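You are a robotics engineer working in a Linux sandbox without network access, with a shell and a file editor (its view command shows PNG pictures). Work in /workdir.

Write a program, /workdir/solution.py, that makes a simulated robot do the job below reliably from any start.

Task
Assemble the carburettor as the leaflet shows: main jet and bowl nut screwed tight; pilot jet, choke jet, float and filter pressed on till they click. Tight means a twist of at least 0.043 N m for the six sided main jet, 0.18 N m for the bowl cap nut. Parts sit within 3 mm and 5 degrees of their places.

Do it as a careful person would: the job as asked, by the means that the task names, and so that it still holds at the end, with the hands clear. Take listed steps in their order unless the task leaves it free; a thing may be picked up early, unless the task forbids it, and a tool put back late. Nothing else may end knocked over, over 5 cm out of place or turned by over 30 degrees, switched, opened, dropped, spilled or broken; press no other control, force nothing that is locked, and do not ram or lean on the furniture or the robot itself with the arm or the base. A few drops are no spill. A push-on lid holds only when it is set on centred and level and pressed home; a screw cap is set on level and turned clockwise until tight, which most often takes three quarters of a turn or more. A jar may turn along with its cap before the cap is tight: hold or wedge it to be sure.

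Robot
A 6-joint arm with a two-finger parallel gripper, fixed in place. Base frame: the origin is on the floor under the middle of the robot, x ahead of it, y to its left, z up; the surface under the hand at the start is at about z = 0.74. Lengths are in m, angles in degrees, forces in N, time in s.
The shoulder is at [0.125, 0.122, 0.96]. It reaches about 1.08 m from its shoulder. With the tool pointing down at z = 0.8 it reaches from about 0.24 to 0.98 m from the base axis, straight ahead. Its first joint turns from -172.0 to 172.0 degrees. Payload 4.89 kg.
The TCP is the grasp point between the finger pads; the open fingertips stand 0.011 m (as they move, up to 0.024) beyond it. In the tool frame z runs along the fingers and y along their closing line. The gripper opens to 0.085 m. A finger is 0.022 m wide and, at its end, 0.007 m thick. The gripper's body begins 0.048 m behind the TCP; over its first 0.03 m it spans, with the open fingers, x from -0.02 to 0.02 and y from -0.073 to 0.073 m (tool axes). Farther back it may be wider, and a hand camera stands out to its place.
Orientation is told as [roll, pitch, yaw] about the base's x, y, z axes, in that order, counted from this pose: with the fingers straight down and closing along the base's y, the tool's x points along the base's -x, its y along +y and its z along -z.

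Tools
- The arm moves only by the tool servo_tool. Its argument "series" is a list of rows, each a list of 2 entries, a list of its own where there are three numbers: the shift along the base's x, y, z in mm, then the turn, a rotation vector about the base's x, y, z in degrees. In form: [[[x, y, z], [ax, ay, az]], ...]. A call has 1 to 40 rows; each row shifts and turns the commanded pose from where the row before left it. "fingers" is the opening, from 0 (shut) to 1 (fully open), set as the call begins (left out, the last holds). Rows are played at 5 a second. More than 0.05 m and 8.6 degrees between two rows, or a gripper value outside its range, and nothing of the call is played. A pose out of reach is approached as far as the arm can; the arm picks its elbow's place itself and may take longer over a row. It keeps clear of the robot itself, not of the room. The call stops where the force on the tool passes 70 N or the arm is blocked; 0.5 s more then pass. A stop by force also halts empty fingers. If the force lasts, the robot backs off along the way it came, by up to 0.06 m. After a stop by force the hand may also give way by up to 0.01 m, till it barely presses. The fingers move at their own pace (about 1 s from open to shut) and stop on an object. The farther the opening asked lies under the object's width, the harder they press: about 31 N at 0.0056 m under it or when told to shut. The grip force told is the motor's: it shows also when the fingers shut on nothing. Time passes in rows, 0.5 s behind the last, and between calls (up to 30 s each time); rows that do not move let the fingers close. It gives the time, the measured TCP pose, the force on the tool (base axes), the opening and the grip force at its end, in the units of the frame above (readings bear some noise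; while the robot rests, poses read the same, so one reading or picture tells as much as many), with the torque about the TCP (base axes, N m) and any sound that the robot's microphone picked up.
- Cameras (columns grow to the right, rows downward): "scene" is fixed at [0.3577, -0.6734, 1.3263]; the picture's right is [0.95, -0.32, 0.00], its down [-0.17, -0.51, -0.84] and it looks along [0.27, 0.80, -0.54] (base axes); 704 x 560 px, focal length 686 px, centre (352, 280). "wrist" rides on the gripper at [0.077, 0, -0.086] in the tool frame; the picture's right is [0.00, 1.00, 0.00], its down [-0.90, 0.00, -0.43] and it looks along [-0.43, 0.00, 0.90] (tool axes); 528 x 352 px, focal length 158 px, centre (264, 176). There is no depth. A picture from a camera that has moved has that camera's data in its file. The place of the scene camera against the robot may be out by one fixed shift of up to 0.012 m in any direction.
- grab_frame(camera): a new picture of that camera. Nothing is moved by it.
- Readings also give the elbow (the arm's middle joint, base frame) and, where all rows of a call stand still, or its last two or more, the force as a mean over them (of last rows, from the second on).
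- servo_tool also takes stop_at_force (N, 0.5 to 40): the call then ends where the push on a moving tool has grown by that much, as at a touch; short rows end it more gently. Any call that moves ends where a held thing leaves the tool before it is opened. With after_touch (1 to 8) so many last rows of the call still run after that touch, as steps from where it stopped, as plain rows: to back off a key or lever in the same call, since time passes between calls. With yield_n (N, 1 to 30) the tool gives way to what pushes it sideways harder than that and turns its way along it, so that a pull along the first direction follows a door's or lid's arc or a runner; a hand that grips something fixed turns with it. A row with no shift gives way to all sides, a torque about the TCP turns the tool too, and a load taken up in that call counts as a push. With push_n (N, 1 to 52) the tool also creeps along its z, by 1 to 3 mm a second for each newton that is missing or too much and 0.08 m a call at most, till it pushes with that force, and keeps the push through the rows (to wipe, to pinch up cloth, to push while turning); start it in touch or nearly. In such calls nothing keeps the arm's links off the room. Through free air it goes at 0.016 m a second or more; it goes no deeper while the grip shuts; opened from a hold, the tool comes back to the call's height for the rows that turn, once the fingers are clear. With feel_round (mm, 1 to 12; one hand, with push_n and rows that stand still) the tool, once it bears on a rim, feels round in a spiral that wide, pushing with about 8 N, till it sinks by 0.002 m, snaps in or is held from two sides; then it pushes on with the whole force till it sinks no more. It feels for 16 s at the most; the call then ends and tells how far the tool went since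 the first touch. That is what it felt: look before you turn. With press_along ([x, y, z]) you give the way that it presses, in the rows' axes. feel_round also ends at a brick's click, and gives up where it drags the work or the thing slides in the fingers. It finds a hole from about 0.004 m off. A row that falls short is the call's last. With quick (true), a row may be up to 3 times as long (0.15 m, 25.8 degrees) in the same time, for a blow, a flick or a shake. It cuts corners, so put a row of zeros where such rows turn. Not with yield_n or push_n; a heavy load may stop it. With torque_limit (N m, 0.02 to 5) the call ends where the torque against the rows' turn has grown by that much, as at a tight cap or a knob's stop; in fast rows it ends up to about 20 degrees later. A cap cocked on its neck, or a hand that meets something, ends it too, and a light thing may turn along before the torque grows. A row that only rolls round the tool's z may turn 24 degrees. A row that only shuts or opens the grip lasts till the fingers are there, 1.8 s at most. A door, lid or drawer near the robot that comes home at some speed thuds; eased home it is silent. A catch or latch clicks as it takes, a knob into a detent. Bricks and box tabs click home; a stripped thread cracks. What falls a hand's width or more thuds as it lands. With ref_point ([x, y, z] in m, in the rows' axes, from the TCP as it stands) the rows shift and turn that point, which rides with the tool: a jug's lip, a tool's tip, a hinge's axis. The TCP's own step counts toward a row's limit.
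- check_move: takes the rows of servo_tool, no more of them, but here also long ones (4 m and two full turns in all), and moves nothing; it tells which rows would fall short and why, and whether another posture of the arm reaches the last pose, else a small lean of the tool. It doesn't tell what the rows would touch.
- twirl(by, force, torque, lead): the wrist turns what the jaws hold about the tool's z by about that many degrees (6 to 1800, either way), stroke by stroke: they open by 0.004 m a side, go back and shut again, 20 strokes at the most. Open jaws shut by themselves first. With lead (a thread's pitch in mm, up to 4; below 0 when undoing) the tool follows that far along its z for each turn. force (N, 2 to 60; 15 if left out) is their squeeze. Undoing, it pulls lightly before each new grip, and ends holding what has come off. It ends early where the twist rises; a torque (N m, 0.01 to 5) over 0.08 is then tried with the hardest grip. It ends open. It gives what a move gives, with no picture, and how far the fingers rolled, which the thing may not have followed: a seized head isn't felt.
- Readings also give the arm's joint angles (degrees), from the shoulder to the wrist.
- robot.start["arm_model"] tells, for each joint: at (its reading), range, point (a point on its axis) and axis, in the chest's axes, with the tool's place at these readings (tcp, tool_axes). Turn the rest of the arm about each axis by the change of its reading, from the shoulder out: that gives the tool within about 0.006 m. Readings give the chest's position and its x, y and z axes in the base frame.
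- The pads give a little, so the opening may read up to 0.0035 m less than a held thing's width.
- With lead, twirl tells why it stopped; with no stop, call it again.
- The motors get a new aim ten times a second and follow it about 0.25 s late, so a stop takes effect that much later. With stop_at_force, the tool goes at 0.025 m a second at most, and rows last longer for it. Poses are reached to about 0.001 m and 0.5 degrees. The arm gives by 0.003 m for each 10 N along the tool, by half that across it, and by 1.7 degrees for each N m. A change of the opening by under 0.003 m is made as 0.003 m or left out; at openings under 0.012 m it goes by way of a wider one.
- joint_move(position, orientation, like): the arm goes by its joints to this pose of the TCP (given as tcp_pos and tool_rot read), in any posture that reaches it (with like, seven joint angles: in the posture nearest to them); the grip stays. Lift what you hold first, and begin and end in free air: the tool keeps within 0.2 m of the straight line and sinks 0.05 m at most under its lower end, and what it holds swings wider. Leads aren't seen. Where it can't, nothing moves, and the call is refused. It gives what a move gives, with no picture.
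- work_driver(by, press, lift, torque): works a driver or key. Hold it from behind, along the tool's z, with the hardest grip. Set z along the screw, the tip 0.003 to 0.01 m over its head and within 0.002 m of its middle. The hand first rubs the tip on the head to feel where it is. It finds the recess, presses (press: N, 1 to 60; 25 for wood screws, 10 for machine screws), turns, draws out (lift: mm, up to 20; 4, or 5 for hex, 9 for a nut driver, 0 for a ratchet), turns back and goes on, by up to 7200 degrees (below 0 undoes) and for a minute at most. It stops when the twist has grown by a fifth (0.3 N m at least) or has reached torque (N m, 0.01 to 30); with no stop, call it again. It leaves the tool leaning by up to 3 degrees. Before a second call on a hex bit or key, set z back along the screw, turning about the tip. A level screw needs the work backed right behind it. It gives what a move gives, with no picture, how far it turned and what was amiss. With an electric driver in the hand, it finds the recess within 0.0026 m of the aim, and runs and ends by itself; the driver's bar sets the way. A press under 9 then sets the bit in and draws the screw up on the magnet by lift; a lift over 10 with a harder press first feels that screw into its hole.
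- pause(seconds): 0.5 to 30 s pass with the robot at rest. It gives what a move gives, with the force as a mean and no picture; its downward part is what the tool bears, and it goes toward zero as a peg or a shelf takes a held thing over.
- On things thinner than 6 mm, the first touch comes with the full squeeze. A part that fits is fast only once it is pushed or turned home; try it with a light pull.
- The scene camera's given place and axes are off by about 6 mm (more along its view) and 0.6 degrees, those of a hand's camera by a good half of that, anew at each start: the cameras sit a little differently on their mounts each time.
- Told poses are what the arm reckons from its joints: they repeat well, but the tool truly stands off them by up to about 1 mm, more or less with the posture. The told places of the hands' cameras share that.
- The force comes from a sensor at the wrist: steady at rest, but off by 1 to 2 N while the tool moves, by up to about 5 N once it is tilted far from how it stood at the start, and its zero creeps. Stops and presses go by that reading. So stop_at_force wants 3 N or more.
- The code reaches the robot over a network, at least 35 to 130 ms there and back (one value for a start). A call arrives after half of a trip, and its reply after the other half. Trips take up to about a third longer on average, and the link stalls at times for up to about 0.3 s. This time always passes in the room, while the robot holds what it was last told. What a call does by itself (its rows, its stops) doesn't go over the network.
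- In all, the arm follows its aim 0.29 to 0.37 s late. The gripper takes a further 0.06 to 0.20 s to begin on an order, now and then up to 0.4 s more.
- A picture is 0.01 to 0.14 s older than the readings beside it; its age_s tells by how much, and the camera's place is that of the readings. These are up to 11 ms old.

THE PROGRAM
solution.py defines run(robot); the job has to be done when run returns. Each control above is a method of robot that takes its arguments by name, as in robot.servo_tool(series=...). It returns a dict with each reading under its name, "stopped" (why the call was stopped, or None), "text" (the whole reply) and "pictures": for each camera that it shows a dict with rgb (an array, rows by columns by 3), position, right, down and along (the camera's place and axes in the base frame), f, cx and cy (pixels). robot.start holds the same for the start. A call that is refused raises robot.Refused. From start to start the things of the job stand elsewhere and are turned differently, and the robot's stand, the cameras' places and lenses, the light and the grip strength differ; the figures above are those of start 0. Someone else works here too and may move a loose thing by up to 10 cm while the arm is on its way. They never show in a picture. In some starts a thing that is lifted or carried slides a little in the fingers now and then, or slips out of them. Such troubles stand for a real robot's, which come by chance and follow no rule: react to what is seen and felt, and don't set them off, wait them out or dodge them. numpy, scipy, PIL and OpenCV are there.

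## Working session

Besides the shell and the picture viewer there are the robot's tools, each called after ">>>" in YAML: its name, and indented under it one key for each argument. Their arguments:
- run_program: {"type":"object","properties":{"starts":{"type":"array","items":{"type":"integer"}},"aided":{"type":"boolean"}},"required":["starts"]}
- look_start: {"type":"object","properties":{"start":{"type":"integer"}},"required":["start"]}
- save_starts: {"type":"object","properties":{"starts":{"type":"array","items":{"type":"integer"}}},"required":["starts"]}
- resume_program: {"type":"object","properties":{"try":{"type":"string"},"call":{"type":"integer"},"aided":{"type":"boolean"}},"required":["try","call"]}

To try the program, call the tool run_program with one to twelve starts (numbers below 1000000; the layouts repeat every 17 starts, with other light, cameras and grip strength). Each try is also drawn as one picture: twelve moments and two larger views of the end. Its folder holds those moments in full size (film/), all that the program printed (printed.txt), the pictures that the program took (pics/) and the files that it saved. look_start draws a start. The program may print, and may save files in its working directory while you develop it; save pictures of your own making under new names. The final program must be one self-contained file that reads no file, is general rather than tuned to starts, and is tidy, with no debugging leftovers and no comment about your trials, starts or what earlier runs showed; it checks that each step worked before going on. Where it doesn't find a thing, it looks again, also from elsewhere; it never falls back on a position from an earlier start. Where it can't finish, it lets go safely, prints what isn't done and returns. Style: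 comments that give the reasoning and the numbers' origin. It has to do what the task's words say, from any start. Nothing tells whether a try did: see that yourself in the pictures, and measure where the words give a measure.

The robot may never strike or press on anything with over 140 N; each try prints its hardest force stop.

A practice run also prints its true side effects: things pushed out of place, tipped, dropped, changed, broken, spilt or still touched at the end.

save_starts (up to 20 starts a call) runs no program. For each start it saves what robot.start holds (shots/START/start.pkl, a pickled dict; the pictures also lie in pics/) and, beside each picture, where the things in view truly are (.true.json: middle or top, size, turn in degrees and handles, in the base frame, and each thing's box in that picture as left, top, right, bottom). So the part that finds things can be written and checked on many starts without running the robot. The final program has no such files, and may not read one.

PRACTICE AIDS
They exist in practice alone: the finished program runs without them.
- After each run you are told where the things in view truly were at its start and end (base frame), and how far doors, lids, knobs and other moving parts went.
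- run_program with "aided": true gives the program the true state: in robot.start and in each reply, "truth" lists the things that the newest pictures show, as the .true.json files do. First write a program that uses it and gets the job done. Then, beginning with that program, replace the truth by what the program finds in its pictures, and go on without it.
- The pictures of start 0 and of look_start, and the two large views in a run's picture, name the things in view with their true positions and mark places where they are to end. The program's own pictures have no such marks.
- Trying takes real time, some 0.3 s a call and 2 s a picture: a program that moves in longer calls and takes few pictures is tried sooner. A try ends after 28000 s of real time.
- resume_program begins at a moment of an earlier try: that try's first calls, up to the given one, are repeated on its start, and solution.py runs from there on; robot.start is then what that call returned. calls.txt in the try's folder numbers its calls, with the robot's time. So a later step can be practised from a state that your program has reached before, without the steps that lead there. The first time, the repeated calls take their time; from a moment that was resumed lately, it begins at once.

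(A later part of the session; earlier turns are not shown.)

```bash
cd /workdir && cat src/e_vision.py
```

```text
# ---------------------------------------------------------------------------
# Pictures.
# ---------------------------------------------------------------------------

def ramp(x, a, b):
    return np.clip((x - a) / (b - a), 0, 1)


def colour_maps(rgb):
    """For each colour name, how much each pixel looks like it (0 to 1).

    Hues are taken as ratios, so that shadows don't count. Grey, black and white are
    told from the blue bench by its own colour nearby, which lamps wash out in places.
    """
    r, g, b = cv2.GaussianBlur(rgb.astype(np.float32), (0, 0), 0.6).transpose(2, 0, 1)
    total = r + g + b + 20
    warm, green = (r - b) / total, (g - (r + b) / 2) / total
    bench = ramp(warm, -0.055, -0.085) * ramp(np.abs(green), 0.05, 0.035) * ramp(total, 80, 140)
    # Grey metal in the shade is bluish too, but half as much as the bench, by ratio and by difference.
    if (bench > 0.5).any():
        bench *= np.maximum(*(ramp(x / np.median(x[bench > 0.5]), 0.5, 0.7) for x in (warm, r - b)))

    def on_bench(values):
        sums = np.dstack([values * bench, bench])
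        small = cv2.resize(sums, None, fx=0.25, fy=0.25, interpolation=cv2.INTER_AREA)
        small = cv2.GaussianBlur(small, (0, 0), 2.5) + 0.02 * small.mean((0, 1)) + 1e-6
        return cv2.resize(small[..., 0] / small[..., 1], rgb.shape[1::-1])

    other = ramp(warm / np.minimum(on_bench(warm), -0.07), 0.75, 0.45)
    light = total / on_bench(total)
    hue = np.degrees(np.arctan2(green + 0.003, warm + 0.04))
    plain = ramp(np.hypot(warm + 0.02, 1.5 * green), 0.11, 0.07)
    yellow = ramp(warm, -0.01, 0.06) * ramp(hue, 2, 7) * ramp(hue, 65, 45)
    brown = ramp(warm, 0.0, 0.06) * ramp(hue, -17, -12) * ramp(hue, 7, 2)
    glare = ramp(np.minimum(r, b), 215, 245)
    # Under a lamp the red channel clips first, which turns orange into pale yellow.
    clipped = ramp(r, 215, 240) * ramp(warm, 0.0, 0.06) * ramp(hue, -20, -14) * ramp(hue, 30, 22)
    # Polished steel mirrors what it lies on, so it often shows only as a streak darker or lighter than that.
    streak = ramp(np.abs(np.log(total / (3.1 * cv2.medianBlur((total / 3.1).astype(np.uint8), 15)))), 0.06, 0.2)
    return {'bench': 1 - other,
            'red': ramp(warm, 0.02, 0.1) * ramp(hue, -11, -16),
            'pink': ramp((r - g) / total, -0.025, 0.025),   # a red speck, blurred into the bench
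            'orange': np.maximum(ramp(warm, 0.03, 0.13) * ramp(hue, -20, -14) * ramp(hue, 8, 3)
                                 * ramp(light, 0.7, 1.0), clipped),
            'wood': brown * ramp(light, 1.4, 1.1),
            'pine': np.maximum(ramp(warm, 0.05, 0.12) * ramp(hue, -6, -1) * ramp(light, 0.8, 1.1),
                               ramp(r, 215, 240) * ramp(warm, -0.02, 0.02) * ramp(hue, -6, -1)),
            'brass': np.maximum(yellow, 0.7 * glare),
            'cream': np.maximum(yellow * ramp(light, 0.5, 0.9), glare),
            'green': ramp(green, 0.03, 0.08) * ramp(hue, 45, 65),
            'grey': other * plain * ramp(light, 0.25, 0.45),
            'steel': np.maximum(other * plain * ramp(cv2.GaussianBlur(other, (0, 0), 6), 0.95, 0.8),
                                streak * np.maximum(1 - other, plain)),
            'white': other * plain * ramp(light, 0.8, 1.1),
            'black': np.maximum(other * plain * ramp(light, 1.0, 0.7), ramp(light, 0.45, 0.3)),
            'any': other}


def fill(canvas, pixels, value):
    hull = cv2.convexHull(np.round(np.clip(pixels, -1e4, 1e4) * 16).astype(np.int32))
    cv2.fillConvexPoly(canvas, hull, value, shift=4)


class Camera:
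    """What is learnt of a camera: how it truly sits against its told place."""

    def __init__(self):
        self.correction = np.eye(4)


class View:
    """One picture. `hand` is (tool pose, opening) for the wrist camera, whose view the fingers cut."""

    def __init__(self, picture, camera, hand=None):
        self.camera, self.hand = camera, hand
        self.told = shift(*np.array(picture['position']) * 1000)
        axes = np.column_stack([picture['right'], picture['down'], picture['along']])
        self.told[:3, :3] = Rotation.from_matrix(axes).as_matrix()
        self.f, self.centre = picture['f'], np.array([picture['cx'], picture['cy']]) - 0.5
        self.rgb = np.asarray(picture['rgb'])
        self.size = np.array(self.rgb.shape[1::-1])
        self.colours = {name: (m * 255).astype(np.uint8) for name, m in colour_maps(self.rgb).items()}
        self.open = np.ones(self.rgb.shape[:2], np.uint8)
        if hand:
            tool, opening = hand
            for limits in hand_boxes(opening)[:8]:
                corners = apply(inv(self.pose) @ tool, box(*limits[:6]))
                corners[:, 2] = np.maximum(corners[:, 2], 5)
                fill(self.open, self.pixels(corners), 0)

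    @property
    def pose(self):
        return self.told @ self.camera.correction

    @property
    def eye(self):
        return self.pose[:3, 3]

    def pixels(self, local):
        return self.centre + self.f * local[..., :2] / local[..., 2:]

    def on_plane(self, pixels, z):
        """The points at height z that show at these pixels."""
        rays = np.c_[(pixels - self.centre) / self.f, np.ones(len(pixels))] @ self.pose[:3, :3].T
        return self.eye + rays * (z - self.eye[2]) / np.minimum(rays[:, 2:], -1e-3)

    def lookup(self, image, points):
        """The image's values where the points show; 0 outside the picture and behind the fingers."""
        local = apply(inv(self.pose), points)
        uv = self.pixels(local).round()
        inside = (local[:, 2] > 20) & (uv >= 0).all(1) & (uv < self.size).all(1)
        u, v = (uv * inside[:, None]).astype(int).T
        return image[v, u] * inside * self.open[v, u]

    def grain(self, point):
        """Millimetres a pixel at this point."""
        ray = point - self.eye
        return np.maximum(ray @ self.pose[:3, 2], 0.4 * norm(ray)) ** 1.5 / norm(ray) ** 0.5 / self.f

    def sees(self, point):
        return bool(self.lookup(self.open, point[None])[0])


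def hidden(points, eye, others):
    """Which points are hidden from the eye by one of the other things, [(shape, pose), ...]."""
    out = np.zeros(len(points), bool)
    middle = points.mean(0)
    reach = norm(points - middle).max()
    for shape, pose in others:
        centre = apply(pose, shape.middle)
        along = np.clip((centre - middle) @ (eye - middle) / norm(eye - middle) ** 2, 0, 1)
        if norm(middle + along * (eye - middle) - centre) < reach + shape.radius:
            out |= shape.hides(apply(inv(pose), points), apply(inv(pose), eye))
    return out


def unclaimed(view, colour, others, on_boards=True):
    """The pixels where none of the other things could be taken for this colour, or hides it."""
    clear, tops = np.ones((2, *view.open.shape), np.uint8)
    for shape, pose in others:
        local = apply(inv(view.pose) @ pose, shape.corners)
        local[:, 2] = np.maximum(local[:, 2], 5)
        pixels = view.pixels(local)
        for (own, corners), span in zip(shape.solids, shape.spans):
            # A part still shows where it lies on the red plate or a board. Their shaded sides look grey.
            if own != colour and own in ('red', 'wood') and np.ptp(corners, axis=0)[:2].min() > 30:
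                if colour in ('steel', 'grey', 'black'):
                    fill(tops, pixels[span], 0)
                    fill(tops, pixels[span][corners[:, 2] == corners[:, 2].max()], int(on_boards))
            elif own != 'wood' or colour not in ('red', 'orange'):
                fill(clear, pixels[span], 0)
    return cv2.erode(clear * tops, np.ones((5, 5)))


class Patch:
    """The piece of a picture round a thing, redrawn as if the camera looked straight at it."""

    HALF = 30   # pixels; the thing's radius takes 22 of them

    def __init__(self, view, shape, pose, slide=0.0, others=()):
        self.shape, self.eye = shape, view.eye
        self.middle = apply(pose, shape.middle)
        ahead = (self.middle - self.eye) / norm(self.middle - self.eye)
        right = np.cross(view.pose[:3, 1], ahead)
        right /= norm(right)
        self.axes = np.column_stack([right, np.cross(ahead, right), ahead])
        scale = (shape.radius + 1) / 22
        self.f = norm(self.middle - self.eye) / scale
        self.slide = int(slide / scale)
        half = self.HALF + self.slide
        grid = np.dstack([*np.mgrid[-half:half + 1, -half:half + 1][::-1], np.full((2 * half + 1,) * 2, self.f)])
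        rays = grid @ self.axes.T
        local = rays @ view.pose[:3, :3]
        local[..., 2] = np.maximum(local[..., 2], 1e-3)
        uv = view.pixels(local).astype(np.float32)
        self.open = cv2.remap(view.open, uv, None, cv2.INTER_NEAREST).astype(np.float32)
        # Only what stands higher than the thing can hide it.
        top = apply(pose, shape.corners)[:, 2].max()
        taller = [(s, p) for s, p in others if apply(p, s.corners)[:, 2].max() > top + 1]
        if taller and top < self.eye[2] - 20:
            few = cv2.resize(rays, (24, 24)).reshape(-1, 3)
            points = self.eye + few * (top - self.eye[2]) / np.minimum(few[:, 2:], -0.05 * self.f)
            shown = ~hidden(points, self.eye, taller).reshape(24, 24)
            self.open *= cv2.resize(shown.astype(np.float32), self.open.shape) > 0.8
        self.colours = sorted({colour for colour, _ in shape.solids})
        self.maps = [(cv2.remap(view.colours[c], uv, None, cv2.INTER_LINEAR) / np.float32(255) - 0.5) * self.open
                     for c in self.colours]
        # The rim that has to be of another colour lies just outside the picture's blur.
        blur = view.grain(self.middle) / scale
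        self.inner, self.outer = (cv2.getStructuringElement(cv2.MORPH_ELLIPSE, (2 * int(r) + 1,) * 2)
                                  for r in (min(0.7 * blur + 0.5, 4), min(max(2 * blur + 1.5, 3), 7)))

    def match(self, pose):
        """Slides the thing's outline over the patch.

        Returns the best fit (1 = right colours inside and none of them round it), the share
        of the thing that shows, and the pose moved to there.
        """
        labels = np.zeros((2 * self.HALF + 1,) * 2, np.uint8)
        T = inv(pose)
        eye = apply(T, self.eye)
        local = (apply(pose, self.shape.corners) - self.eye) @ self.axes
        uv = self.HALF + self.f * local[:, :2] / np.maximum(local[:, 2:], 1)
        for k in self.shape.back_to_front(eye):
            fill(labels, uv[self.shape.spans[k]], 1 + self.colours.index(self.shape.solids[k][0]))
        body = (labels > 0).astype(np.uint8)
        outside = 1 - cv2.dilate(body, self.inner)
        score, weights = 0.0, 0.0
        for k, colour_map in enumerate(self.maps):
            inside = (labels == k + 1).astype(np.uint8)
            rim = cv2.dilate(inside, self.outer) * outside
            weight = np.sqrt(inside.sum())
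            if weight:
                mask = inside / inside.sum() - rim / rim.sum() if rim.any() else 2 * inside / inside.sum()
                score = score + weight * cv2.matchTemplate(colour_map, mask.astype(np.float32), cv2.TM_CCORR)
                weights += weight
        if not weights:
            return 0.0, 0.0, pose
        v, u = np.unravel_index(score.argmax(), score.shape)
        around = cv2.dilate(body, self.outer)
        shown = (self.open[v:v + len(body), u:u + len(body)] * around).sum() / around.sum()
        ray = self.axes @ (u - self.slide, v - self.slide, self.f)
        moved = self.eye + ray * (self.middle[2] - self.eye[2]) / min(ray[2], -1e-3) - self.middle
        return score[v, u] / weights / max(shown, 0.5), shown, shift(*moved * (self.slide > 0)) @ pose


def find_edges(rgb, pixels, normals, density, reach):
    """For each pixel: how far along its normal the picture's edge lies, and a weight for that.

    The whole outline is first slid, by up to `reach` pixels, to where it meets the most edges;
    each pixel then takes the edge nearest to there, which keeps it off neighbouring edges.
    """
    image = cv2.GaussianBlur(rgb.astype(np.float32), (0, 0), 0.5)
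    steps = np.arange(-reach - 3, reach + 3.01, 0.5)
    profile = 0
    for sideways in (-0.7, 0, 0.7):
        start = pixels + sideways * normals[:, ::-1] * (1, -1)
        at = (start[:, None] + steps[:, None] * normals[:, None]).astype(np.float32)
        profile = profile + cv2.remap(image, at, None, cv2.INTER_CUBIC, borderMode=cv2.BORDER_REPLICATE) / 3
    slope = norm(profile[:, 2:] - profile[:, :-2])
    a, b, c = slope[:, :-2], slope[:, 1:-1], slope[:, 2:]
    steps, each = steps[2:-2], np.arange(len(pixels))
    slides = np.mgrid[-reach:reach + 0.1:0.5, -reach:reach + 0.1:0.5].reshape(2, -1).T
    slides = slides[norm(slides) <= reach]
    met = np.sqrt(b)[each, np.round(2 * (slides @ normals.T - steps[0])).astype(int)] @ density
    common = normals @ slides[(met * (1 - 0.05 * (norm(slides) / max(reach, 1)) ** 2)).argmax()]
    width = 0.8 + 0.15 * reach
    merit = (b >= a) * (b > c) * np.sqrt(b) * np.exp(-0.5 * ((steps - common[:, None]) / width) ** 2)
    best = each, merit.argmax(1)
    a, b, c = a[best], b[best], c[best]
    offset = steps[best[1]] + np.clip(0.25 * (a - c) / np.minimum(a - 2 * b + c, -1e-6), -0.5, 0.5)
    return offset, density * ramp(b, 4, 20) * (merit[best] > 0.1) / (1 + ((offset - common) / (width - 0.45)) ** 2)


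def edge_errors(view, camera_pose, shape, pose, reach, others):
    """Edge points of the thing, the picture's offsets from them (px), their weights and gradients."""
    eye = camera_pose[:3, 3]
    index = shape.seen_edges(apply(inv(pose), eye))
    points = apply(pose, shape.points[index])
    keep = view.lookup(cv2.erode(view.open, np.ones((5, 5)), borderValue=0), points) > 0
    if keep.any():
        keep[keep] = ~hidden(points[keep], eye, others)
    if keep.sum() < 6:
        return None
    index, points = index[keep], points[keep]
    local = apply(inv(camera_pose), points)
    uv = view.pixels(local)
    run = view.pixels(local + 0.1 * shape.tangents[index] @ (inv(camera_pose) @ pose)[:3, :3].T) - uv
    normals = run[:, ::-1] * (1, -1) / np.maximum(norm(run), 1e-6)[:, None]
    # Samples that crowd into one pixel tell no more than one does.
    density = np.minimum(norm(run) * 10 * shape.spacing, 1)
    offset, weight = find_edges(view.rgb, uv, normals, density, reach)
    gradient = np.c_[normals, -(normals * local[:, :2]).sum(1) / local[:, 2]] * view.f / local[:, 2:]
    return points, local, offset, weight, gradient, density


def likeness(views, shape, pose, others=()):
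    """How well the pictures show the thing at this pose, from 0 to 1: by its colours, and by
    the share of its edges that are where they should be. Near and whole views count most.
    None where no view shows it."""
    total = weights = 0.0
    for view in views:
        found = edge_errors(view, view.pose, shape, pose, 0, others)
        if found is not None:
            colours, shown, _ = Patch(view, shape, pose, others=others).match(pose)
            weight = max(shown - 0.3, 0) / view.grain(apply(pose, shape.middle)) ** 2
            score = 0.55 * colours + 0.45 * found[3].sum() / found[5].sum()
            # Down on the bench, any dark corner of another thing would pass for the needle.
            if shape is SHAPES['needle'] and pose[2, 3] < TABLE + 60:
                near = [(s, p) for s, p in others if norm(apply(p, s.middle) - pose[:3, 3]) < s.radius + 60]
                score *= 0.4 + 0.6 * view.lookup(unclaimed(view, 'steel', near), found[0]).mean()
            total += weight * score
            weights += weight
    return total / weights if weights > 0 else None


def refine(views, shape, pose, freedom, reaches=(2, 1, 0, 0), others=(), frame=None, calibrate=False):
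    """Moves the thing till its edges lie on those of the pictures (Gauss-Newton).

    `freedom` tells how far it may be off: along and about the axes of `frame` (the base's
    by default), in mm and degrees. Each view may be off by 0.3 mm, as the arm's told poses are.
    With `calibrate`, the place of the views' camera on its mount is fitted too.
    """
    axes = (np.eye(4) if frame is None else frame)[:3, :3]
    spread = np.r_[freedom, np.repeat([4.0, 0.5], 3) if calibrate else np.zeros(6),
                   np.tile(np.repeat([0.3, 0.05], 3), len(views))]
    stiffness = 1 / np.maximum(spread, 1e-4) ** 2
    moved = np.zeros(len(spread))
    for reach in reaches:
        A, b = np.diag(stiffness), -stiffness * moved
        middle = apply(pose, shape.middle)
        for k, view in enumerate(views):
            own = slice(12 + 6 * k, 18 + 6 * k)
            camera_pose = view.pose @ twist(moved[own])
            found = edge_errors(view, camera_pose, shape, pose, reach, others)
            if found is None:
                continue
            points, local, offset, weight, gradient, _ = found
            push = gradient @ camera_pose[:3, :3].T
            J = np.zeros((len(points), len(spread)))
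            J[:, :6] = np.c_[push @ axes, np.radians(np.cross(points - middle, push)) @ axes]
            J[:, 6:12] = J[:, own] = -np.c_[gradient, np.radians(np.cross(local, gradient))]
            weight = weight / 0.5 ** 2
            A += J.T @ (J * weight[:, None])
            b += J.T @ (offset * weight)
        step = np.linalg.solve(A, b)
        moved += step
        pose = shift(*middle + axes @ step[:3]) @ turn(*axes @ step[3:6]) @ shift(*-middle) @ pose
        if calibrate:
            views[0].camera.correction = views[0].camera.correction @ twist(step[6:12])
    return pose
```

```bash
cd /workdir && cat src/f_find.py
```

```text
# ---------------------------------------------------------------------------
# Finding things.
# ---------------------------------------------------------------------------

# In the leaflet's order.
PARTS = ('choke jet', 'pilot jet', 'needle', 'tube', 'main jet', 'float', 'gasket', 'bowl', 'washer', 'nut', 'filter')


def underside(name, pose):
    return apply(pose, SHAPES[name].corners)[:, 2].min()


def resting(name, x=0.0, y=0.0):
    """The thing turned about x and y, with its middle over the origin and its lowest point at z = 0."""
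    T = turn(x=x, y=y)
    return shift(*-apply(T, SHAPES[name].middle)[:2], -underside(name, T)) @ T


# The ways that a thing can rest, the usual one first: (turn about x, turn about y, the yaw after
# which it looks the same again, 0 for a round thing). A lying part has its x up.
LYING, UPRIGHT, ON_HEAD = (0, -90, 360), (0, 0, 0), (180, 0, 0)
RESTS = {name: [(resting(name, x, y), period) for x, y, period in ways] for name, ways in {
    'body': [(0, 0, 360)], 'jet block': [(0, 0, 180)], 'ribbed board': [(0, 0, 180)], 'peg block': [(0, 0, 90)],
    'fuse block': [(0, 0, 180)], 'gasket': [(0, 0, 180)], 'washer': [UPRIGHT],
    'choke jet': [LYING, UPRIGHT, ON_HEAD], 'pilot jet': [LYING, UPRIGHT, ON_HEAD],
    'main jet': [LYING, (0, 0, 60), (180, 0, 60)], 'filter': [LYING, UPRIGHT],
    'needle': [UPRIGHT, LYING, ON_HEAD], 'tube': [UPRIGHT, (0, -85.4, 360), ON_HEAD],
    'float': [(0, 0, 360), (90, 0, 360), (180, 0, 360), (0, 90, 360), (0, -90, 360)],
    'bowl': [(0, 0, 180), (90, 0, 360), (0, 90, 360), (180, 0, 180)],
    'nut': [(0, 0, 60), LYING, (180, 0, 60)]}.items()}

# The steps in which a part that isn't round looks the same when turned about its axis.
SAME_AFTER = {'main jet': 60, 'nut': 60, 'float': 360, 'gasket': 180, 'bowl': 180}

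# The colour that gives a thing away, the radius of that blot, and its height over the table.
BLOTS = {'body': ('red', 55, 6), 'jet block': ('wood', 55, 10), 'ribbed board': ('wood', 30, 10),
         'peg block': ('wood', 25, 10), 'fuse block': ('pine', 55, 16), 'choke jet': ('green', 6, 5),
         'pilot jet': ('brass', 6, 4), 'main jet': ('brass', 6, 5), 'filter': ('cream', 13, 11),
         'needle': ('steel', 4, 10), 'tube': ('brass', 8, 16), 'float': ('black', 20, 10),
         'gasket': ('orange', 45, 15), 'bowl': ('grey', 32, 20), 'washer': ('red', 14, 18), 'nut': ('brass', 13, 12)}
SET_OUT_AT = {'gasket': [14], 'washer': [17]}


def inside(outline, points):
    """How far the points lie within an outline that is given by its half planes."""
    return -(points[:, :2] @ outline[:, :2].T + outline[:, 2]).max(1)


def plan_of(views, colour, points, others, bench=None, on_boards=False):
    """How much of a colour the views show at these points. Where they disagree, it counts less."""
    values, weights = [], []
    for view in views:
        weight = view.lookup(unclaimed(view, colour, others, on_boards), points) / view.grain(points) ** 2
        value = view.lookup(view.colours[colour], points) / 255
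        if bench is not None:
            table, outline = bench
            behind = view.eye + (points - view.eye) * (view.eye[2] - table) / (view.eye[2] - points[:, 2:])
            weight *= inside(outline, behind) > 5
        values.append(value)
        weights.append(weight)
    values, weights = np.array(values), np.array(weights)
    share = weights / np.maximum(weights.sum(0), 1e-9)
    mean = (share * values).sum(0)
    doubt = np.sqrt((share * (values - mean) ** 2).sum(0))
    return np.maximum(mean - 0.4 * doubt, 0) * (1 - 0.5 * share.max(0) ** 3)


def find_bench(views, body):
    """The bench's height and the half planes of its outline: the rectangle round the largest blue area."""
    x, y = np.mgrid[-400:400:4, -600:600:4]
    points = apply(body, np.c_[x.ravel(), y.ravel(), np.zeros(x.size)])
    blue = plan_of(views, 'bench', points, [(SHAPES['body'], body)]).reshape(x.shape) > 0.45
    labels, _ = ndimage.label(ndimage.binary_opening(blue, iterations=2))
    largest = labels.ravel() == 1 + np.bincount(labels.ravel())[1:].argmax()
    corners = cv2.boxPoints(cv2.minAreaRect(points[largest, :2].astype(np.float32)))
    return body[2, 3], ConvexHull(corners).equations


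def blots(views, name, centre, reach, others, bench, count, on_boards):
    """The places within reach of the centre (which lies on the table) where the thing's colour stands out."""
    if not views:
        return []
    colour, radius, height = BLOTS[name]
    step = max(radius / 4, 1.5)
    n = int(reach / step) + 8
    grid = np.dstack([*np.mgrid[-n:n + 1, -n:n + 1] * step, np.full((2 * n + 1,) * 2, height)])
    points = centre + grid.reshape(-1, 3)
    wanted = norm(grid[..., :2]).ravel() < reach + 2 * radius
    if bench is not None:
        wanted &= inside(bench[1], points) > 0
    for shape, pose in others:
        if shape is SHAPES['leaflet']:
            x, y, _ = apply(inv(pose), points).T
            wanted &= (x < -4) | (np.abs(y) > 225)
    plan = np.zeros(grid.shape[:2])
    plan.flat[wanted] = plan_of(views, colour, points[wanted], others, bench, on_boards)
    size = radius / step
    merit = cv2.GaussianBlur(plan, (0, 0), 0.55 * size) - cv2.GaussianBlur(plan, (0, 0), 1.5 * size)
    if bench is None:
        # The floor and the furniture have all kinds of colours, but no bench round them.
        blue = plan_of(views, 'bench', points, others).reshape(plan.shape)
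        merit *= ramp(cv2.GaussianBlur(blue, (0, 0), 1.5 * size), 0.03, 0.2)
    merit *= (merit == ndimage.maximum_filter(merit, int(3 * size) + 1)) & (norm(grid[..., :2]) < reach)
    order = np.argsort(-merit.ravel())[:count]
    return list(points[order[merit.flat[order] > max(0.004, 0.15 * merit.max())]])


def best_views(views, point, radius, others, count=4):
    """The views that show a thing of this radius at this point, the sharpest and most whole first."""
    rim = point + rod(radius + 3, 0, 0, sides=8)[:8]

    def blur(view):
        shown = (view.lookup(view.open, rim) > 0) & ~hidden(rim, view.eye, others)
        return view.grain(point) / (0.05 + shown.mean() ** 2)

    views = [view for view in views if view.sees(point) and not hidden(point[None], view.eye, others)[0]]
    return sorted(views, key=blur)[:count]


def levels(name, point, table, others, margin):
    """The heights on which a thing within a margin of this point may rest: the table, the red
    plate, boards and their ribs."""
    tops = [(table, -np.inf)]
    for shape, pose in others if name in PARTS else ():
        local = apply(inv(pose), point)[:2]
        for colour, corners in shape.solids if shape is not SHAPES['washer'] else ():
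            beyond = np.maximum(corners.min(0)[:2] - local, local - corners.max(0)[:2]).max()
            if colour in ('red', 'wood') and beyond < margin:
                tops.append((table + corners[:, 2].max(), beyond))
    lowest = max(top for top, beyond in tops if beyond < -margin)
    # The gasket and the washer are set out on ribs, which may not be known yet.
    return {top for top, _ in tops if top >= lowest} | {table + h for h in SET_OUT_AT.get(name, ())}


def resting_near(views, name, point, level, rests, others):
    """The poses in which the thing best fits the pictures, resting on a level near this point."""
    shape = SHAPES[name]
    for rest, period in rests if views else ():
        poses = [shift(*point[:2], level) @ turn(z=yaw) @ rest for yaw in np.arange(0, max(period, 1), 15)]
        patches = [Patch(view, shape, poses[0], 0.8 * shape.radius, others) for view in views[:2]]
        matches = [max((p.match(pose) for p in patches), key=lambda m: m[0] * m[1]) for pose in poses]
        scores = np.array([score * shown for score, shown, _ in matches])
        # The outline tells a hexagon's yaw badly, so its edges are tried from every start.
        peak = (scores >= np.roll(scores, 1)) & (scores >= np.roll(scores, -1)) | (period == 60)
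        slack = round(np.clip(0.2 * shape.radius / views[0].grain(point), 2, 6))
        for k in np.argsort(-scores * peak)[:min(peak.sum(), 3)]:
            yield refine(views, shape, matches[k][2], (4, 4, 0, 0, 0, 10), (slack, 2, 1, 0), others)


def find(views, name, centre, reach, others=(), bench=None, count=6, fallen=False):
    """Candidates for a thing, [(likeness, pose), ...], the likeliest first.

    One that has `fallen` may rest in any way and on anything; otherwise it is as things are set out.
    """
    shape, table, found = SHAPES[name], centre[2], []
    places = blots(views, name, centre, reach, others, bench, count, False)
    if fallen:
        places += [blot for blot in blots(views, name, centre, reach, others, bench, count, True)
                   if all(norm(blot - place) > 0.5 * shape.radius for place in places)]
    for blot in places:
        for level in levels(name, blot, table, others, 0.4 * shape.radius + 5):
            near = best_views(views, np.r_[blot[:2], max(blot[2], level + 4)], shape.radius, others)
            for pose in resting_near(near, name, blot, level, RESTS[name][:None if fallen else 1], others):
                if level in levels(name, apply(pose, shape.middle), table, others, 0.3 * shape.radius + 1):
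                    found.append((likeness(near, shape, pose, others) or 0.0, pose))
    return sorted(found, key=lambda f: -f[0])


def misfit(name, pose, table, others):
    """By how much a part would float or stick in something. It may be 1.5 mm: a board that it fell on
    may have been jolted."""
    skin = apply(pose, np.vstack([SKINS[name], SHAPES[name].centres]))
    gap = min(other.distances(apply(inv(T), skin)).min() for other, T in others)
    return max(abs(gap) - 1.5, 0) + 2 * max(table - 1.5 - skin[:, 2].min(), 0)


def find_on_body(views, name, body, others):
    """Candidates for a part that has fallen on the body. No colour stands out there, so all places are tried."""
    shape, found = SHAPES[name], []
    steps = np.linspace(-22, 22, int(44 / shape.radius) + 1) if shape.radius < 30 else [0]
    # The top of the bowl, or else the deck. What is too large for that lies across the sockets or the tower.
    covered = PARTS.index(name) > PARTS.index('bowl')
    for x, y, z in product(steps, steps, [112.5] if covered else [84] if shape.radius < 20 else [84, 96, 108]):
        point = apply(body, (x, y, z + 4))
        near = best_views(views, point, shape.radius, others)
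        for pose in resting_near(near, name, point, body[2, 3] + z, RESTS[name], others):
            if misfit(name, pose, body[2, 3], others) < (0.01 if shape.radius < 20 else 6):
                found.append((likeness(views, shape, pose, others) or 0.0, pose))
    return sorted(found, key=lambda f: -f[0])[:30]


def polish(views, name, pose, others):
    """Tries the fit from a few other yaws: a frame's inner and outer edges can trap it."""
    shape = SHAPES[name]
    found = [(likeness(views, shape, pose, others) or 0.0, pose)]
    middle = apply(pose, shape.middle)
    for yaw in (-9, -6, -3, 0, 3, 6, 9) if name in SAME_AFTER or abs(pose[2, 2]) < 0.5 else ():
        start = shift(*middle) @ turn(z=yaw) @ shift(*-middle) @ pose
        start = Patch(views[0], shape, start, 6, others).match(start)[2]
        start = refine(views, shape, start, (3, 3, 0, 0, 0, 4), (2, 1, 0, 0), others)
        found.append((likeness(views, shape, start, others) or 0.0, start))
    return max(found, key=lambda f: f[0])


def leaning(views, name, starts, table, others):
    """The best fit with the height and lean set free, as (likeness, pose): a fallen part may lean on something.

    The fit is nudged every way from each start, and then twice more from the best two.
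    """
    shape, found = SHAPES[name], [(0.0, starts[0])]
    nudges = ([(turn(*14 * turn(z=angle)[:3, 0]), 0.15 * shape.radius) for angle in range(0, 360, 60)]
              + [(turn(z=angle), 0) for angle in (-20, 20)] + [(np.eye(4), height) for height in (0, -4, 4)])
    for _ in range(3):
        for start in starts:
            middle = apply(start, shape.middle)
            ray = views[0].eye - middle
            for nudge, height in nudges:
                pose = shift(*middle + ray * height / ray[2]) @ nudge @ shift(*-middle) @ start
                pose = refine(views, shape, pose, (4, 4, 4, 12, 12, 8), (4, 3, 2, 1, 0), others)
                score = likeness(views, shape, pose, others) or 0.0
                found.append((score - 0.02 * misfit(name, pose, table, others), pose))
        found.sort(key=lambda f: -f[0])
        starts = [pose for _, pose in found[:2]]
    return found[0]


def bowl_is_upright(views, pose):
    """The bowl has the same outline either way up. Open side up, it's darker inside than at its rim."""
    sides = np.array([(s, t) for s in (-1, 1) for t in np.linspace(-0.7, 0.7, 8)])
    sides = np.vstack([sides, sides[:, ::-1]])
    rim, within = (apply(pose, np.c_[sides * (29.1 - d, 33.2 - d), np.full(len(sides), 31)]) for d in (1.4, 6))
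    rim, within = (np.hstack([view.lookup(view.rgb.sum(2), points) for view in views]) for points in (rim, within))
    shown = (rim > 0) & (within > 0)
    log('  rim', np.median(within[shown] / rim[shown]))  # DEV
    return not shown.any() or np.median(within[shown] / rim[shown]) > 0.85


def float_is_upright(views, pose, others):
    """Only its hinge tells: it stands 2.9 mm over the middle of the lobes, or as much under it.

    The fit of its height comes out about 1 mm low.
    """
    lobes, hinge = Shape(float_solids()[:2]), Shape(float_solids()[2:])
    midway = pose @ shift(z=-2.9)
    seen = refine(views, hinge, midway, (2, 2, 5, 0, 0, 2), (3, 2, 1, 0), others + [(lobes, pose)])
    log('  hinge', seen[2, 3] - midway[2, 3])  # DEV
    return seen[2, 3] - midway[2, 3] > -1.2


def right_way_up(views, name, pose, others):
    """The pose of a bowl or float that lies flat, turned over if a closer look says so."""
    if name not in ('bowl', 'float') or abs(pose[2, 2]) < 0.8:
        return pose
    turned = pose @ shift(z=2 * SHAPES[name].middle[2]) @ turn(y=180)
    up, down = (pose, turned) if pose[2, 2] > 0 else (turned, pose)
    upright = bowl_is_upright(views, up) if name == 'bowl' else float_is_upright(views, up, others)
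    return up if upright else down


def find_leaflets(views, body):
    """Poses of the leaflets behind the body: a 420 mm lower edge, with white behind it and bench before it."""
    step = 3.0
    x, y = np.mgrid[-40:360:step, -1000:600:step]
    points = apply(body, np.c_[x.ravel(), y.ravel(), np.zeros(x.size)])
    white, bench = (plan_of(views, c, points, [(SHAPES['body'], body)]) for c in ('white', 'bench'))
    plan = (white - bench).reshape(x.shape).astype(np.float32)
    dx, dy = np.mgrid[-105:106:step, -240:241:step]
    scores, yaws = [], np.arange(-20.0, 21.0)
    for yaw in yaws:
        u, v = np.tensordot(turn(z=-yaw)[:2, :2], [dx, dy], 1)
        sheet = (u > 0) & (u < 12) & (np.abs(v) < 210)
        around = (u > -12) & (u < 12) & ~sheet
        scores.append(cv2.filter2D(plan, -1, (sheet / sheet.sum() - around / around.sum()).astype(np.float32)))
    scores, found = np.array(scores), []
    while scores.max() > 0.8:
        k, i, j = np.unravel_index(scores.argmax(), scores.shape)
        found.append(body @ shift(x[i, j], y[i, j]) @ turn(z=yaws[k]))
        scores[:, np.abs(y - y[i, j]) < 420] = 0
    return found
```

```bash
cd /workdir && cat src/g_world.py
```

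```text
# ---------------------------------------------------------------------------
# Looking round and getting about.
# ---------------------------------------------------------------------------

CONVINCING = 0.33  # a thing that is there has a likeness of 0.4 to 0.8, most others under 0.3
CLEAR = 40.0       # the hand passes over all loose things, of which the tallest is the tube (32 mm)
BOARDS = ('fuse block', 'jet block', 'peg block', 'ribbed board')
ALIKE = ('pilot jet', 'main jet')


def aimed(target, yaw, lean, distance):
    """The tool pose whose camera has the target in the middle of its picture, from this distance."""
    camera, along = np.array([77.0, 0, -86]), np.array([-0.43, 0, 0.9])
    return shift(*target) @ turn(z=yaw) @ turn(y=lean) @ DOWN @ shift(*-camera - distance * along)


class World:
    """Where the things are believed to be, and the looks and moves that keep that up to date."""

    def __init__(self, arm):
        self.arm, self.camera = arm, Camera()
        self.table, self.bench = TABLE, None
        self.poses = {}
        self.fitted = set()
        self.leads = {}        # other places where a thing may be
        self.origins = {}      # where each part that has been in the hand was first taken
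        self.first_views = []  # the bench as it was before that
        self.misses = []       # places where the fingers shut on nothing
        self.used = []         # places where a part has been laid down
        self.failed = []       # tool poses from which a part could not be taken

    @property
    def body(self):
        return self.poses['body']

    def others(self, *without):
        return [(SHAPES[name], pose) for name, pose in self.poses.items() if name not in without]

    def room(self, *without):
        poses = {name: T for name, T in self.poses.items() if name not in without}
        return Room(self.arm, self.table, poses, self.failed)

    def foot(self, name, pose=None):
        """The point of the table under a thing's middle."""
        return np.r_[apply(self.poses[name] if pose is None else pose, SHAPES[name].middle)[:2], self.table]

    def free_spots(self, name, near):
        """Points of the bench round the body with room for a part, the roomiest and nearest first."""
        x, y = np.mgrid[-200:61:20, -320:321:20]
        spots = apply(self.body, np.c_[x.ravel(), y.ravel(), np.zeros(x.size)])
        clutter = np.vstack([apply(T, SKINS[n])[:, :2] for n, T in self.poses.items() if n != name])
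        gap = np.minimum(cKDTree(clutter).query(spots[:, :2])[0], inside(self.bench[1], spots) - 25)
        gap -= SHAPES[name].radius
        merit, found = np.minimum(gap, 50) - 0.04 * norm(spots - near), []
        merit -= 10 * sum(norm(spots - spot) < 30 for spot in self.used)
        for k in np.argsort(-merit):
            if gap[k] > 8 and all(norm(spots[k] - spot) > 45 for spot in found):
                found.append(spots[k])
        return found[:6]

    def look(self):
        picture = self.arm.robot.grab_frame(camera='wrist')['pictures']['wrist']
        return View(picture, self.camera, (self.arm.pose, self.arm.width))

    def ways(self, start, end):
        """Lists of corners from one pose to another, the most direct and lowest first."""
        def lifted(T, height):
            poses = (raised(T, z) for z in np.linspace(max(height - T[2, 3], 0), 0, 8))
            return next((U for U in poses if self.arm.posture(U)[2] < 0.97), T)

        middle = shift(*(start + end)[:3, 3] / 2) @ turn(z=heading(end[:3, 3])) @ DOWN
        upright = shift(*end[:3, 3]) @ turn(z=lean_and_yaw(end)[1]) @ DOWN
        back = shift(*-150 * self.body[:3, 0])
        for between in ([], [middle], [upright], [back @ middle, back @ end], [back @ start, back @ upright]):
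            for height in (0, 60, 90, 130, 170, 220, 280, 340):
                yield [lifted(T, self.table + height) for T in (start, *between, end)]

    def travel(self, goal, load=None):
        """Up, across and down to the goal, no higher than it takes to keep 8 mm from everything.

        Nearer than that, the hand goes slowly and stops at a touch. With a load, it goes at 0.12 m
        a second: a part that slips out then falls near by.
        """
        arm, room = self.arm, Room(self.arm, self.table + CLEAR - 12, self.poses, reserve=0)
        opening = arm.opening, arm.width
        above = next((T for T in (raised(goal, z) for z in range(0, 200, 8)) if room(T, opening, load) >= 8), goal)
        for way in self.ways(arm.aim, above):
            poses = way[:1] + [T for A, B in zip(way, way[1:]) for T in arm.between(A, B, 15)]
            if all(room(T, opening, load) >= 8 for T in poses[::-1]):
                # The arm lags behind its aim, so it rests for two rows at each corner, lest that be cut.
                corners = [T for T in way if min(np.abs(T - U).max() for U in (arm.aim, above)) > 0.01]
                step = ROW_SHIFT if load is None else 24
                if (arm.move(*[T for T in corners for _ in range(3)], above, step=step, rest=2)
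                        or above[2, 3] > goal[2, 3] and arm.lower(goal[2, 3], 6, 5)):
                    raise Trouble('the hand met something on its way')
                return
        raise Trouble('there is no free way for the hand')

    def look_from(self, poses):
        """Pictures from those of the poses that leave room, raised if need be."""
        views, room = [], self.room()
        self.arm.opening = FULL_OPENING
        for pose in poses:
            for T in (raised(pose, height) for height in (0, 30, 70)):
                if room(T, FULL_OPENING) >= 10:
                    self.travel(T)
                    views.append(self.look())
                    break
        return views

    def find_body(self):
        """Finds the body, the leaflets, and how the wrist camera truly sits."""
        def best(view, centre, reach):
            # The body looks much the same from behind, but it is set up to face the robot.
            found = [(score, T) for score, T in find([view], 'body', centre, reach) if T[:2, 0] @ T[:2, 3] > 0]
            return found[0][1] if found and found[0][0] > 0.25 else None

        def overview(T):
            # At 320 mm the fingertips pass over the leaflets, which are 265 mm tall.
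            high = raised(self.arm.aim, max(self.table + 320 - self.arm.aim[2, 3], 0))
            self.arm.move(high, T @ shift(z=320) @ DOWN, rest=2)
            return self.look()

        def guesses():
            yield best(View(self.arm.robot.start['pictures']['scene'], Camera()), np.array([600, 0, TABLE]), 700)
            for swing in (0, -40, 40, -80, 80):
                place = turn(z=swing) @ shift(620, 0, TABLE)
                yield best(overview(place), place[:3, 3], 350)

        for guess in guesses():
            view = None if guess is None else overview(guess)
            body = view and best(view, guess[:3, 3], 80)
            if body is not None:
                self.poses = {'body': body}
                self.find_leaflets([view])
                # Views that differ in yaw and lean tell the camera's place apart from the body's.
                views = self.look_from(body @ aimed((0, 0, 85), yaw, lean, 190) for yaw, lean in
                                       ((-90, 0), (-60, -25), (0, 20), (0, -20), (60, -25), (90, 0)))
                body = refine(views, SHAPES['body'], body, (4, 4, 1, 0, 0, 2), (10, 6, 3, 2, 1), calibrate=True)
                body = refine(views, SHAPES['body'], body, (2, 2, 2, 0, 0, 1), (1, 0, 0, 0), calibrate=True)
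                if len(views) > 3 and likeness(views, SHAPES['body'], body) > CONVINCING:
                    self.poses['body'], self.table = body, body[2, 3]
                    return [view] + views
                self.camera.correction = np.eye(4)
        raise Trouble('the carburettor body was not found')

    def find_leaflets(self, views):
        poses = sorted(find_leaflets(views, self.body), key=lambda T: norm((T - self.body)[:3, 3]))
        self.poses.update(zip(('leaflet', 'other leaflet'), poses))

    def sweep(self, yaw=0):
        """Pictures of the whole bench from about 240 mm up: 1.5 mm a pixel, which shows the needle."""
        front = [shift(-100, y, 165) @ turn(z=yaw) for y in (300, 100, -100, -300)]
        back = [shift(60, y, 160) @ turn(y=-15) @ turn(z=yaw) for y in (-300, -100, 100, 300)]
        return self.look_from(self.body @ T @ DOWN for T in front + back)

    def survey(self):
        """Finds all things, the large ones first, as they hide and mimic the small ones."""
        close = self.find_body()
        wide = self.sweep()
        self.find_leaflets(wide + close[:1])
        self.bench = find_bench(wide + close[:1], self.body)
        by_size = ('fuse block', 'jet block', 'bowl', 'peg block', 'gasket', 'float', 'filter', 'washer', 'nut',
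                   'choke jet', 'tube', *ALIKE, 'needle')
        self.first_views = wide + close
        self.take_stock(self.first_views, by_size)
        missing = [name for name in by_size + ('ribbed board',) if name not in self.poses]
        if missing:
            self.take_stock(self.sweep(70) + wide, missing)
        # The jet block's rib hardly shows, but the washer lies on it.
        if 'jet block' in self.poses and 'washer' in self.poses:
            if apply(inv(self.poses['jet block']), self.foot('washer'))[0] < 0:
                self.poses['jet block'] = self.poses['jet block'] @ turn(z=180)

    def take_stock(self, views, names, fallen=False, centre=None, reach=480):
        """Looks for these things in the views. Notes the likeliest pose of each, and other leads."""
        centre = self.body[:3, 3] if centre is None else centre
        alike = {}
        for name in names:
            others = self.others(*names[names.index(name):], *alike)
            found = self.weigh(name, find(views, name, centre, reach, others, self.bench, 10, fallen), others)
            self.leads[name] = []
            for score, pose in found:
                point = self.foot(name, pose)
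                if score > CONVINCING - 0.07 and all(norm(point - lead) > 10 for lead in self.leads[name]):
                    self.leads[name].append(point)
            found = [candidate for candidate in found if candidate[0] > CONVINCING]
            if name in ALIKE and set(ALIKE) <= set(names):
                alike[name] = found
                if len(alike) == 2:
                    self.share_out(alike)
                    alike = {}
            elif found:
                self.poses[name] = found[0][1]
                # The gasket hides much of its board, but is set out squarely on it.
                if name == 'gasket' and self.poses[name][2, 3] > self.table + 13 and 'ribbed board' not in self.poses:
                    self.poses['ribbed board'] = raised(self.poses[name], -14)

    def weigh(self, name, found, others):
        """Marks down unlikely candidates: an untouched part that doesn't rest as parts are set out, and
        for a fallen one, whatever looked like it before it fell (such as the corner of a board)."""
        shape, weighed = SHAPES[name], []
        for score, pose in found:
            if name not in self.origins:
                score -= 0.08 * (abs(pose[2, 2] - RESTS[name][0][0][2, 2]) > 0.5)
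            elif score > 0.2 and norm(self.foot(name, pose) - self.origins[name]) > shape.radius + 8:
                before = best_views(self.first_views, apply(pose, shape.middle), shape.radius, others)
                score -= max((likeness(before, shape, pose, others) or 0) - 0.2, 0)
            weighed.append((score, pose))
        return sorted(weighed, key=lambda f: -f[0])

    def share_out(self, found):
        """The two brass jets look alike: each gets the place that suits the pair best."""
        (one, ones), (other, others) = found.items()
        pairs = [(a + b, A, B) for a, A in ones + [(0, None)] for b, B in others + [(0, None)]
                 if A is None or B is None or norm(self.foot(one, A) - self.foot(other, B)) > 8]
        _, A, B = max(pairs, key=lambda pair: pair[0])
        self.poses.update({name: T for name, T in ((one, A), (other, B)) if T is not None})

    def look_at(self, target, distances, clear=lambda eye: True):
        """Two pictures of a point, from as near as there is room and from different sides."""
        room, views = self.room(), []
        for _ in range(2):
            swing, roll = self.arm.posture(self.arm.aim)[:2]
            rolls = sorted(range(-150, 151, 30), key=lambda r: abs(r - np.clip(roll, -100, 100)))
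            for T in (aimed(target, swing - r, lean, distance)
                      for distance in distances for lean in (0, -15, 15) for r in rolls):
                eye = apply(T, (77, 0, -86))
                if (all(norm(eye - view.eye) > 0.5 * distances[0] for view in views)
                        and room.from_above(T, FULL_OPENING, 10) >= 10 and clear(eye)):
                    views += self.look_from([T])
                    break
        return views

    def look_closely(self, point, name, distances=(150, 185, 230, 290)):
        """Pictures of the place on the table where a thing is thought to be, unhidden if that can be."""
        target, others = point + (0, 0, BLOTS[name][2]), self.others(name)
        rim = target + rod(min(SHAPES[name].radius, 20), 0, 0, sides=6)[:6]
        for share in (0.1, 0.6, 1.1):
            views = self.look_at(target, distances, lambda eye: hidden(rim, eye, others).mean() < share)
            if views:
                break
        return views

    def recognise(self, name, point, wanted):
        """Looks closely whether the part is at this place with the wanted likeness. Returns the views if it is."""
        rivals = [n for n in ALIKE if n != name and n not in self.fitted] if name in ALIKE else []
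        rivals_here = [n for n in rivals if n in self.poses and norm(self.foot(n) - point) < 7]
        others = self.others(name, *rivals_here)
        if norm(point - self.body[:3, 3]) < 35:
            views = self.look_from(self.body @ aimed((0, 0, 90), yaw, 0, 170) for yaw in (-135, -45, 45, 135))
            found, wanted = find_on_body(views, name, self.body, others), min(wanted, 0.35)
        else:
            views = self.look_closely(point, name)
            found = find(views, name, point, SHAPES[name].radius + 12, others, self.bench, 3, True)
        found = self.weigh(name, found, others)
        log('  see', name, [round(float(f[0]), 2) for f in found[:4]])  # DEV
        if not found:
            return None
        score, pose = polish(views, name, found[0][1], others)
        if score < (0.62 if name in self.origins else 0.4):
            # The best candidate for each way of resting.
            starts = {tuple(T[2, :3].round(1)): T for _, T in found[::-1]}
            free_score, free = leaning(views, name, list(starts.values()), self.table, others)
            askew = max(norm(free[2, :3] - pose[2, :3]) / 0.12, abs(underside(name, free) - underside(name, pose)) / 2)
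            if askew > 1 and free_score > max(score + 0.06, 0.42):
                log('  leaning', score, free_score, free)  # DEV
                score, pose = free_score, free
        if self.weigh(name, [(score, pose)], others)[0][0] < wanted:
            return None
        pose = right_way_up(views, name, pose, others)
        for rival in rivals:
            better = find(views, rival, self.foot(name, pose), 6, self.others(name, rival), self.bench, 1, True)
            log('  rival', [round(float(f[0]), 2) for f in better[:2]])  # DEV
            if better and better[0][0] > score + 0.02:
                self.poses[rival] = better[0][1]
                return None
        self.poses[name] = pose
        return views

    def locate(self, name, last_seen=None):
        """Finds a part for grasping: where it was, else round there, else anywhere on the bench.

        The wider the search has been, the less likeness is asked.
        """
        if last_seen is None and name in self.poses:
            last_seen = self.foot(name)
        for stage, wanted in enumerate((0.44, 0.42, 0.4, 0.37, CONVINCING, CONVINCING)):
            fallen = name in self.origins or stage > 3
            if stage in (1, 2) and last_seen is not None:
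                views = self.look_closely(last_seen, name, (220, 290) if stage == 1 else (290, 350))
                self.take_stock(views, [name], fallen, last_seen, 130 * stage)
            elif stage > 2:
                self.take_stock(self.sweep(70 * (stage - 4)), [name], fallen)
            leads = [self.foot(name)] if name in self.poses else []
            leads += [p for p in self.leads.pop(name, [])[:3] if all(norm(p - lead) > 10 for lead in leads)]
            if stage in (2, 5) and name in self.origins:
                leads.append(self.body[:3, 3])
            for point in leads:
                self.poses.pop(name, None)
                # Where the fingers have three times shut on nothing, something else looks like it.
                if sum(norm(point - miss) < 5 for miss in self.misses) < 3:
                    views = self.recognise(name, point, wanted)
                    if views:
                        self.check_neighbours(views, name)
                        return views
        raise Lost('it was not found on the bench')

    def check_neighbours(self, views, name):
        """Someone may have moved a thing: those that these views show to be gone are looked for anew."""
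        for other in [n for n in self.poses if n in PARTS + BOARDS and n != name and n not in self.fitted]:
            shape, pose, point = SHAPES[other], self.poses[other], self.foot(other)
            near = [view for view in best_views(views, point + (0, 0, 10), shape.radius, self.others(other))
                    if view.lookup(view.open, apply(pose, shape.corners)).all()]
            if (near and norm(point - self.foot(name)) < 220
                    and (likeness(near, shape, pose, self.others(other)) or 1) < 0.12):
                log('  gone?', other)  # DEV
                wider = views + self.look_closely(point, other, (250, 320))
                # A part that isn't found again here is looked for when its turn comes.
                if other in PARTS:
                    del self.poses[other]
                self.take_stock(wider, [other], other in PARTS, point, 130)
```

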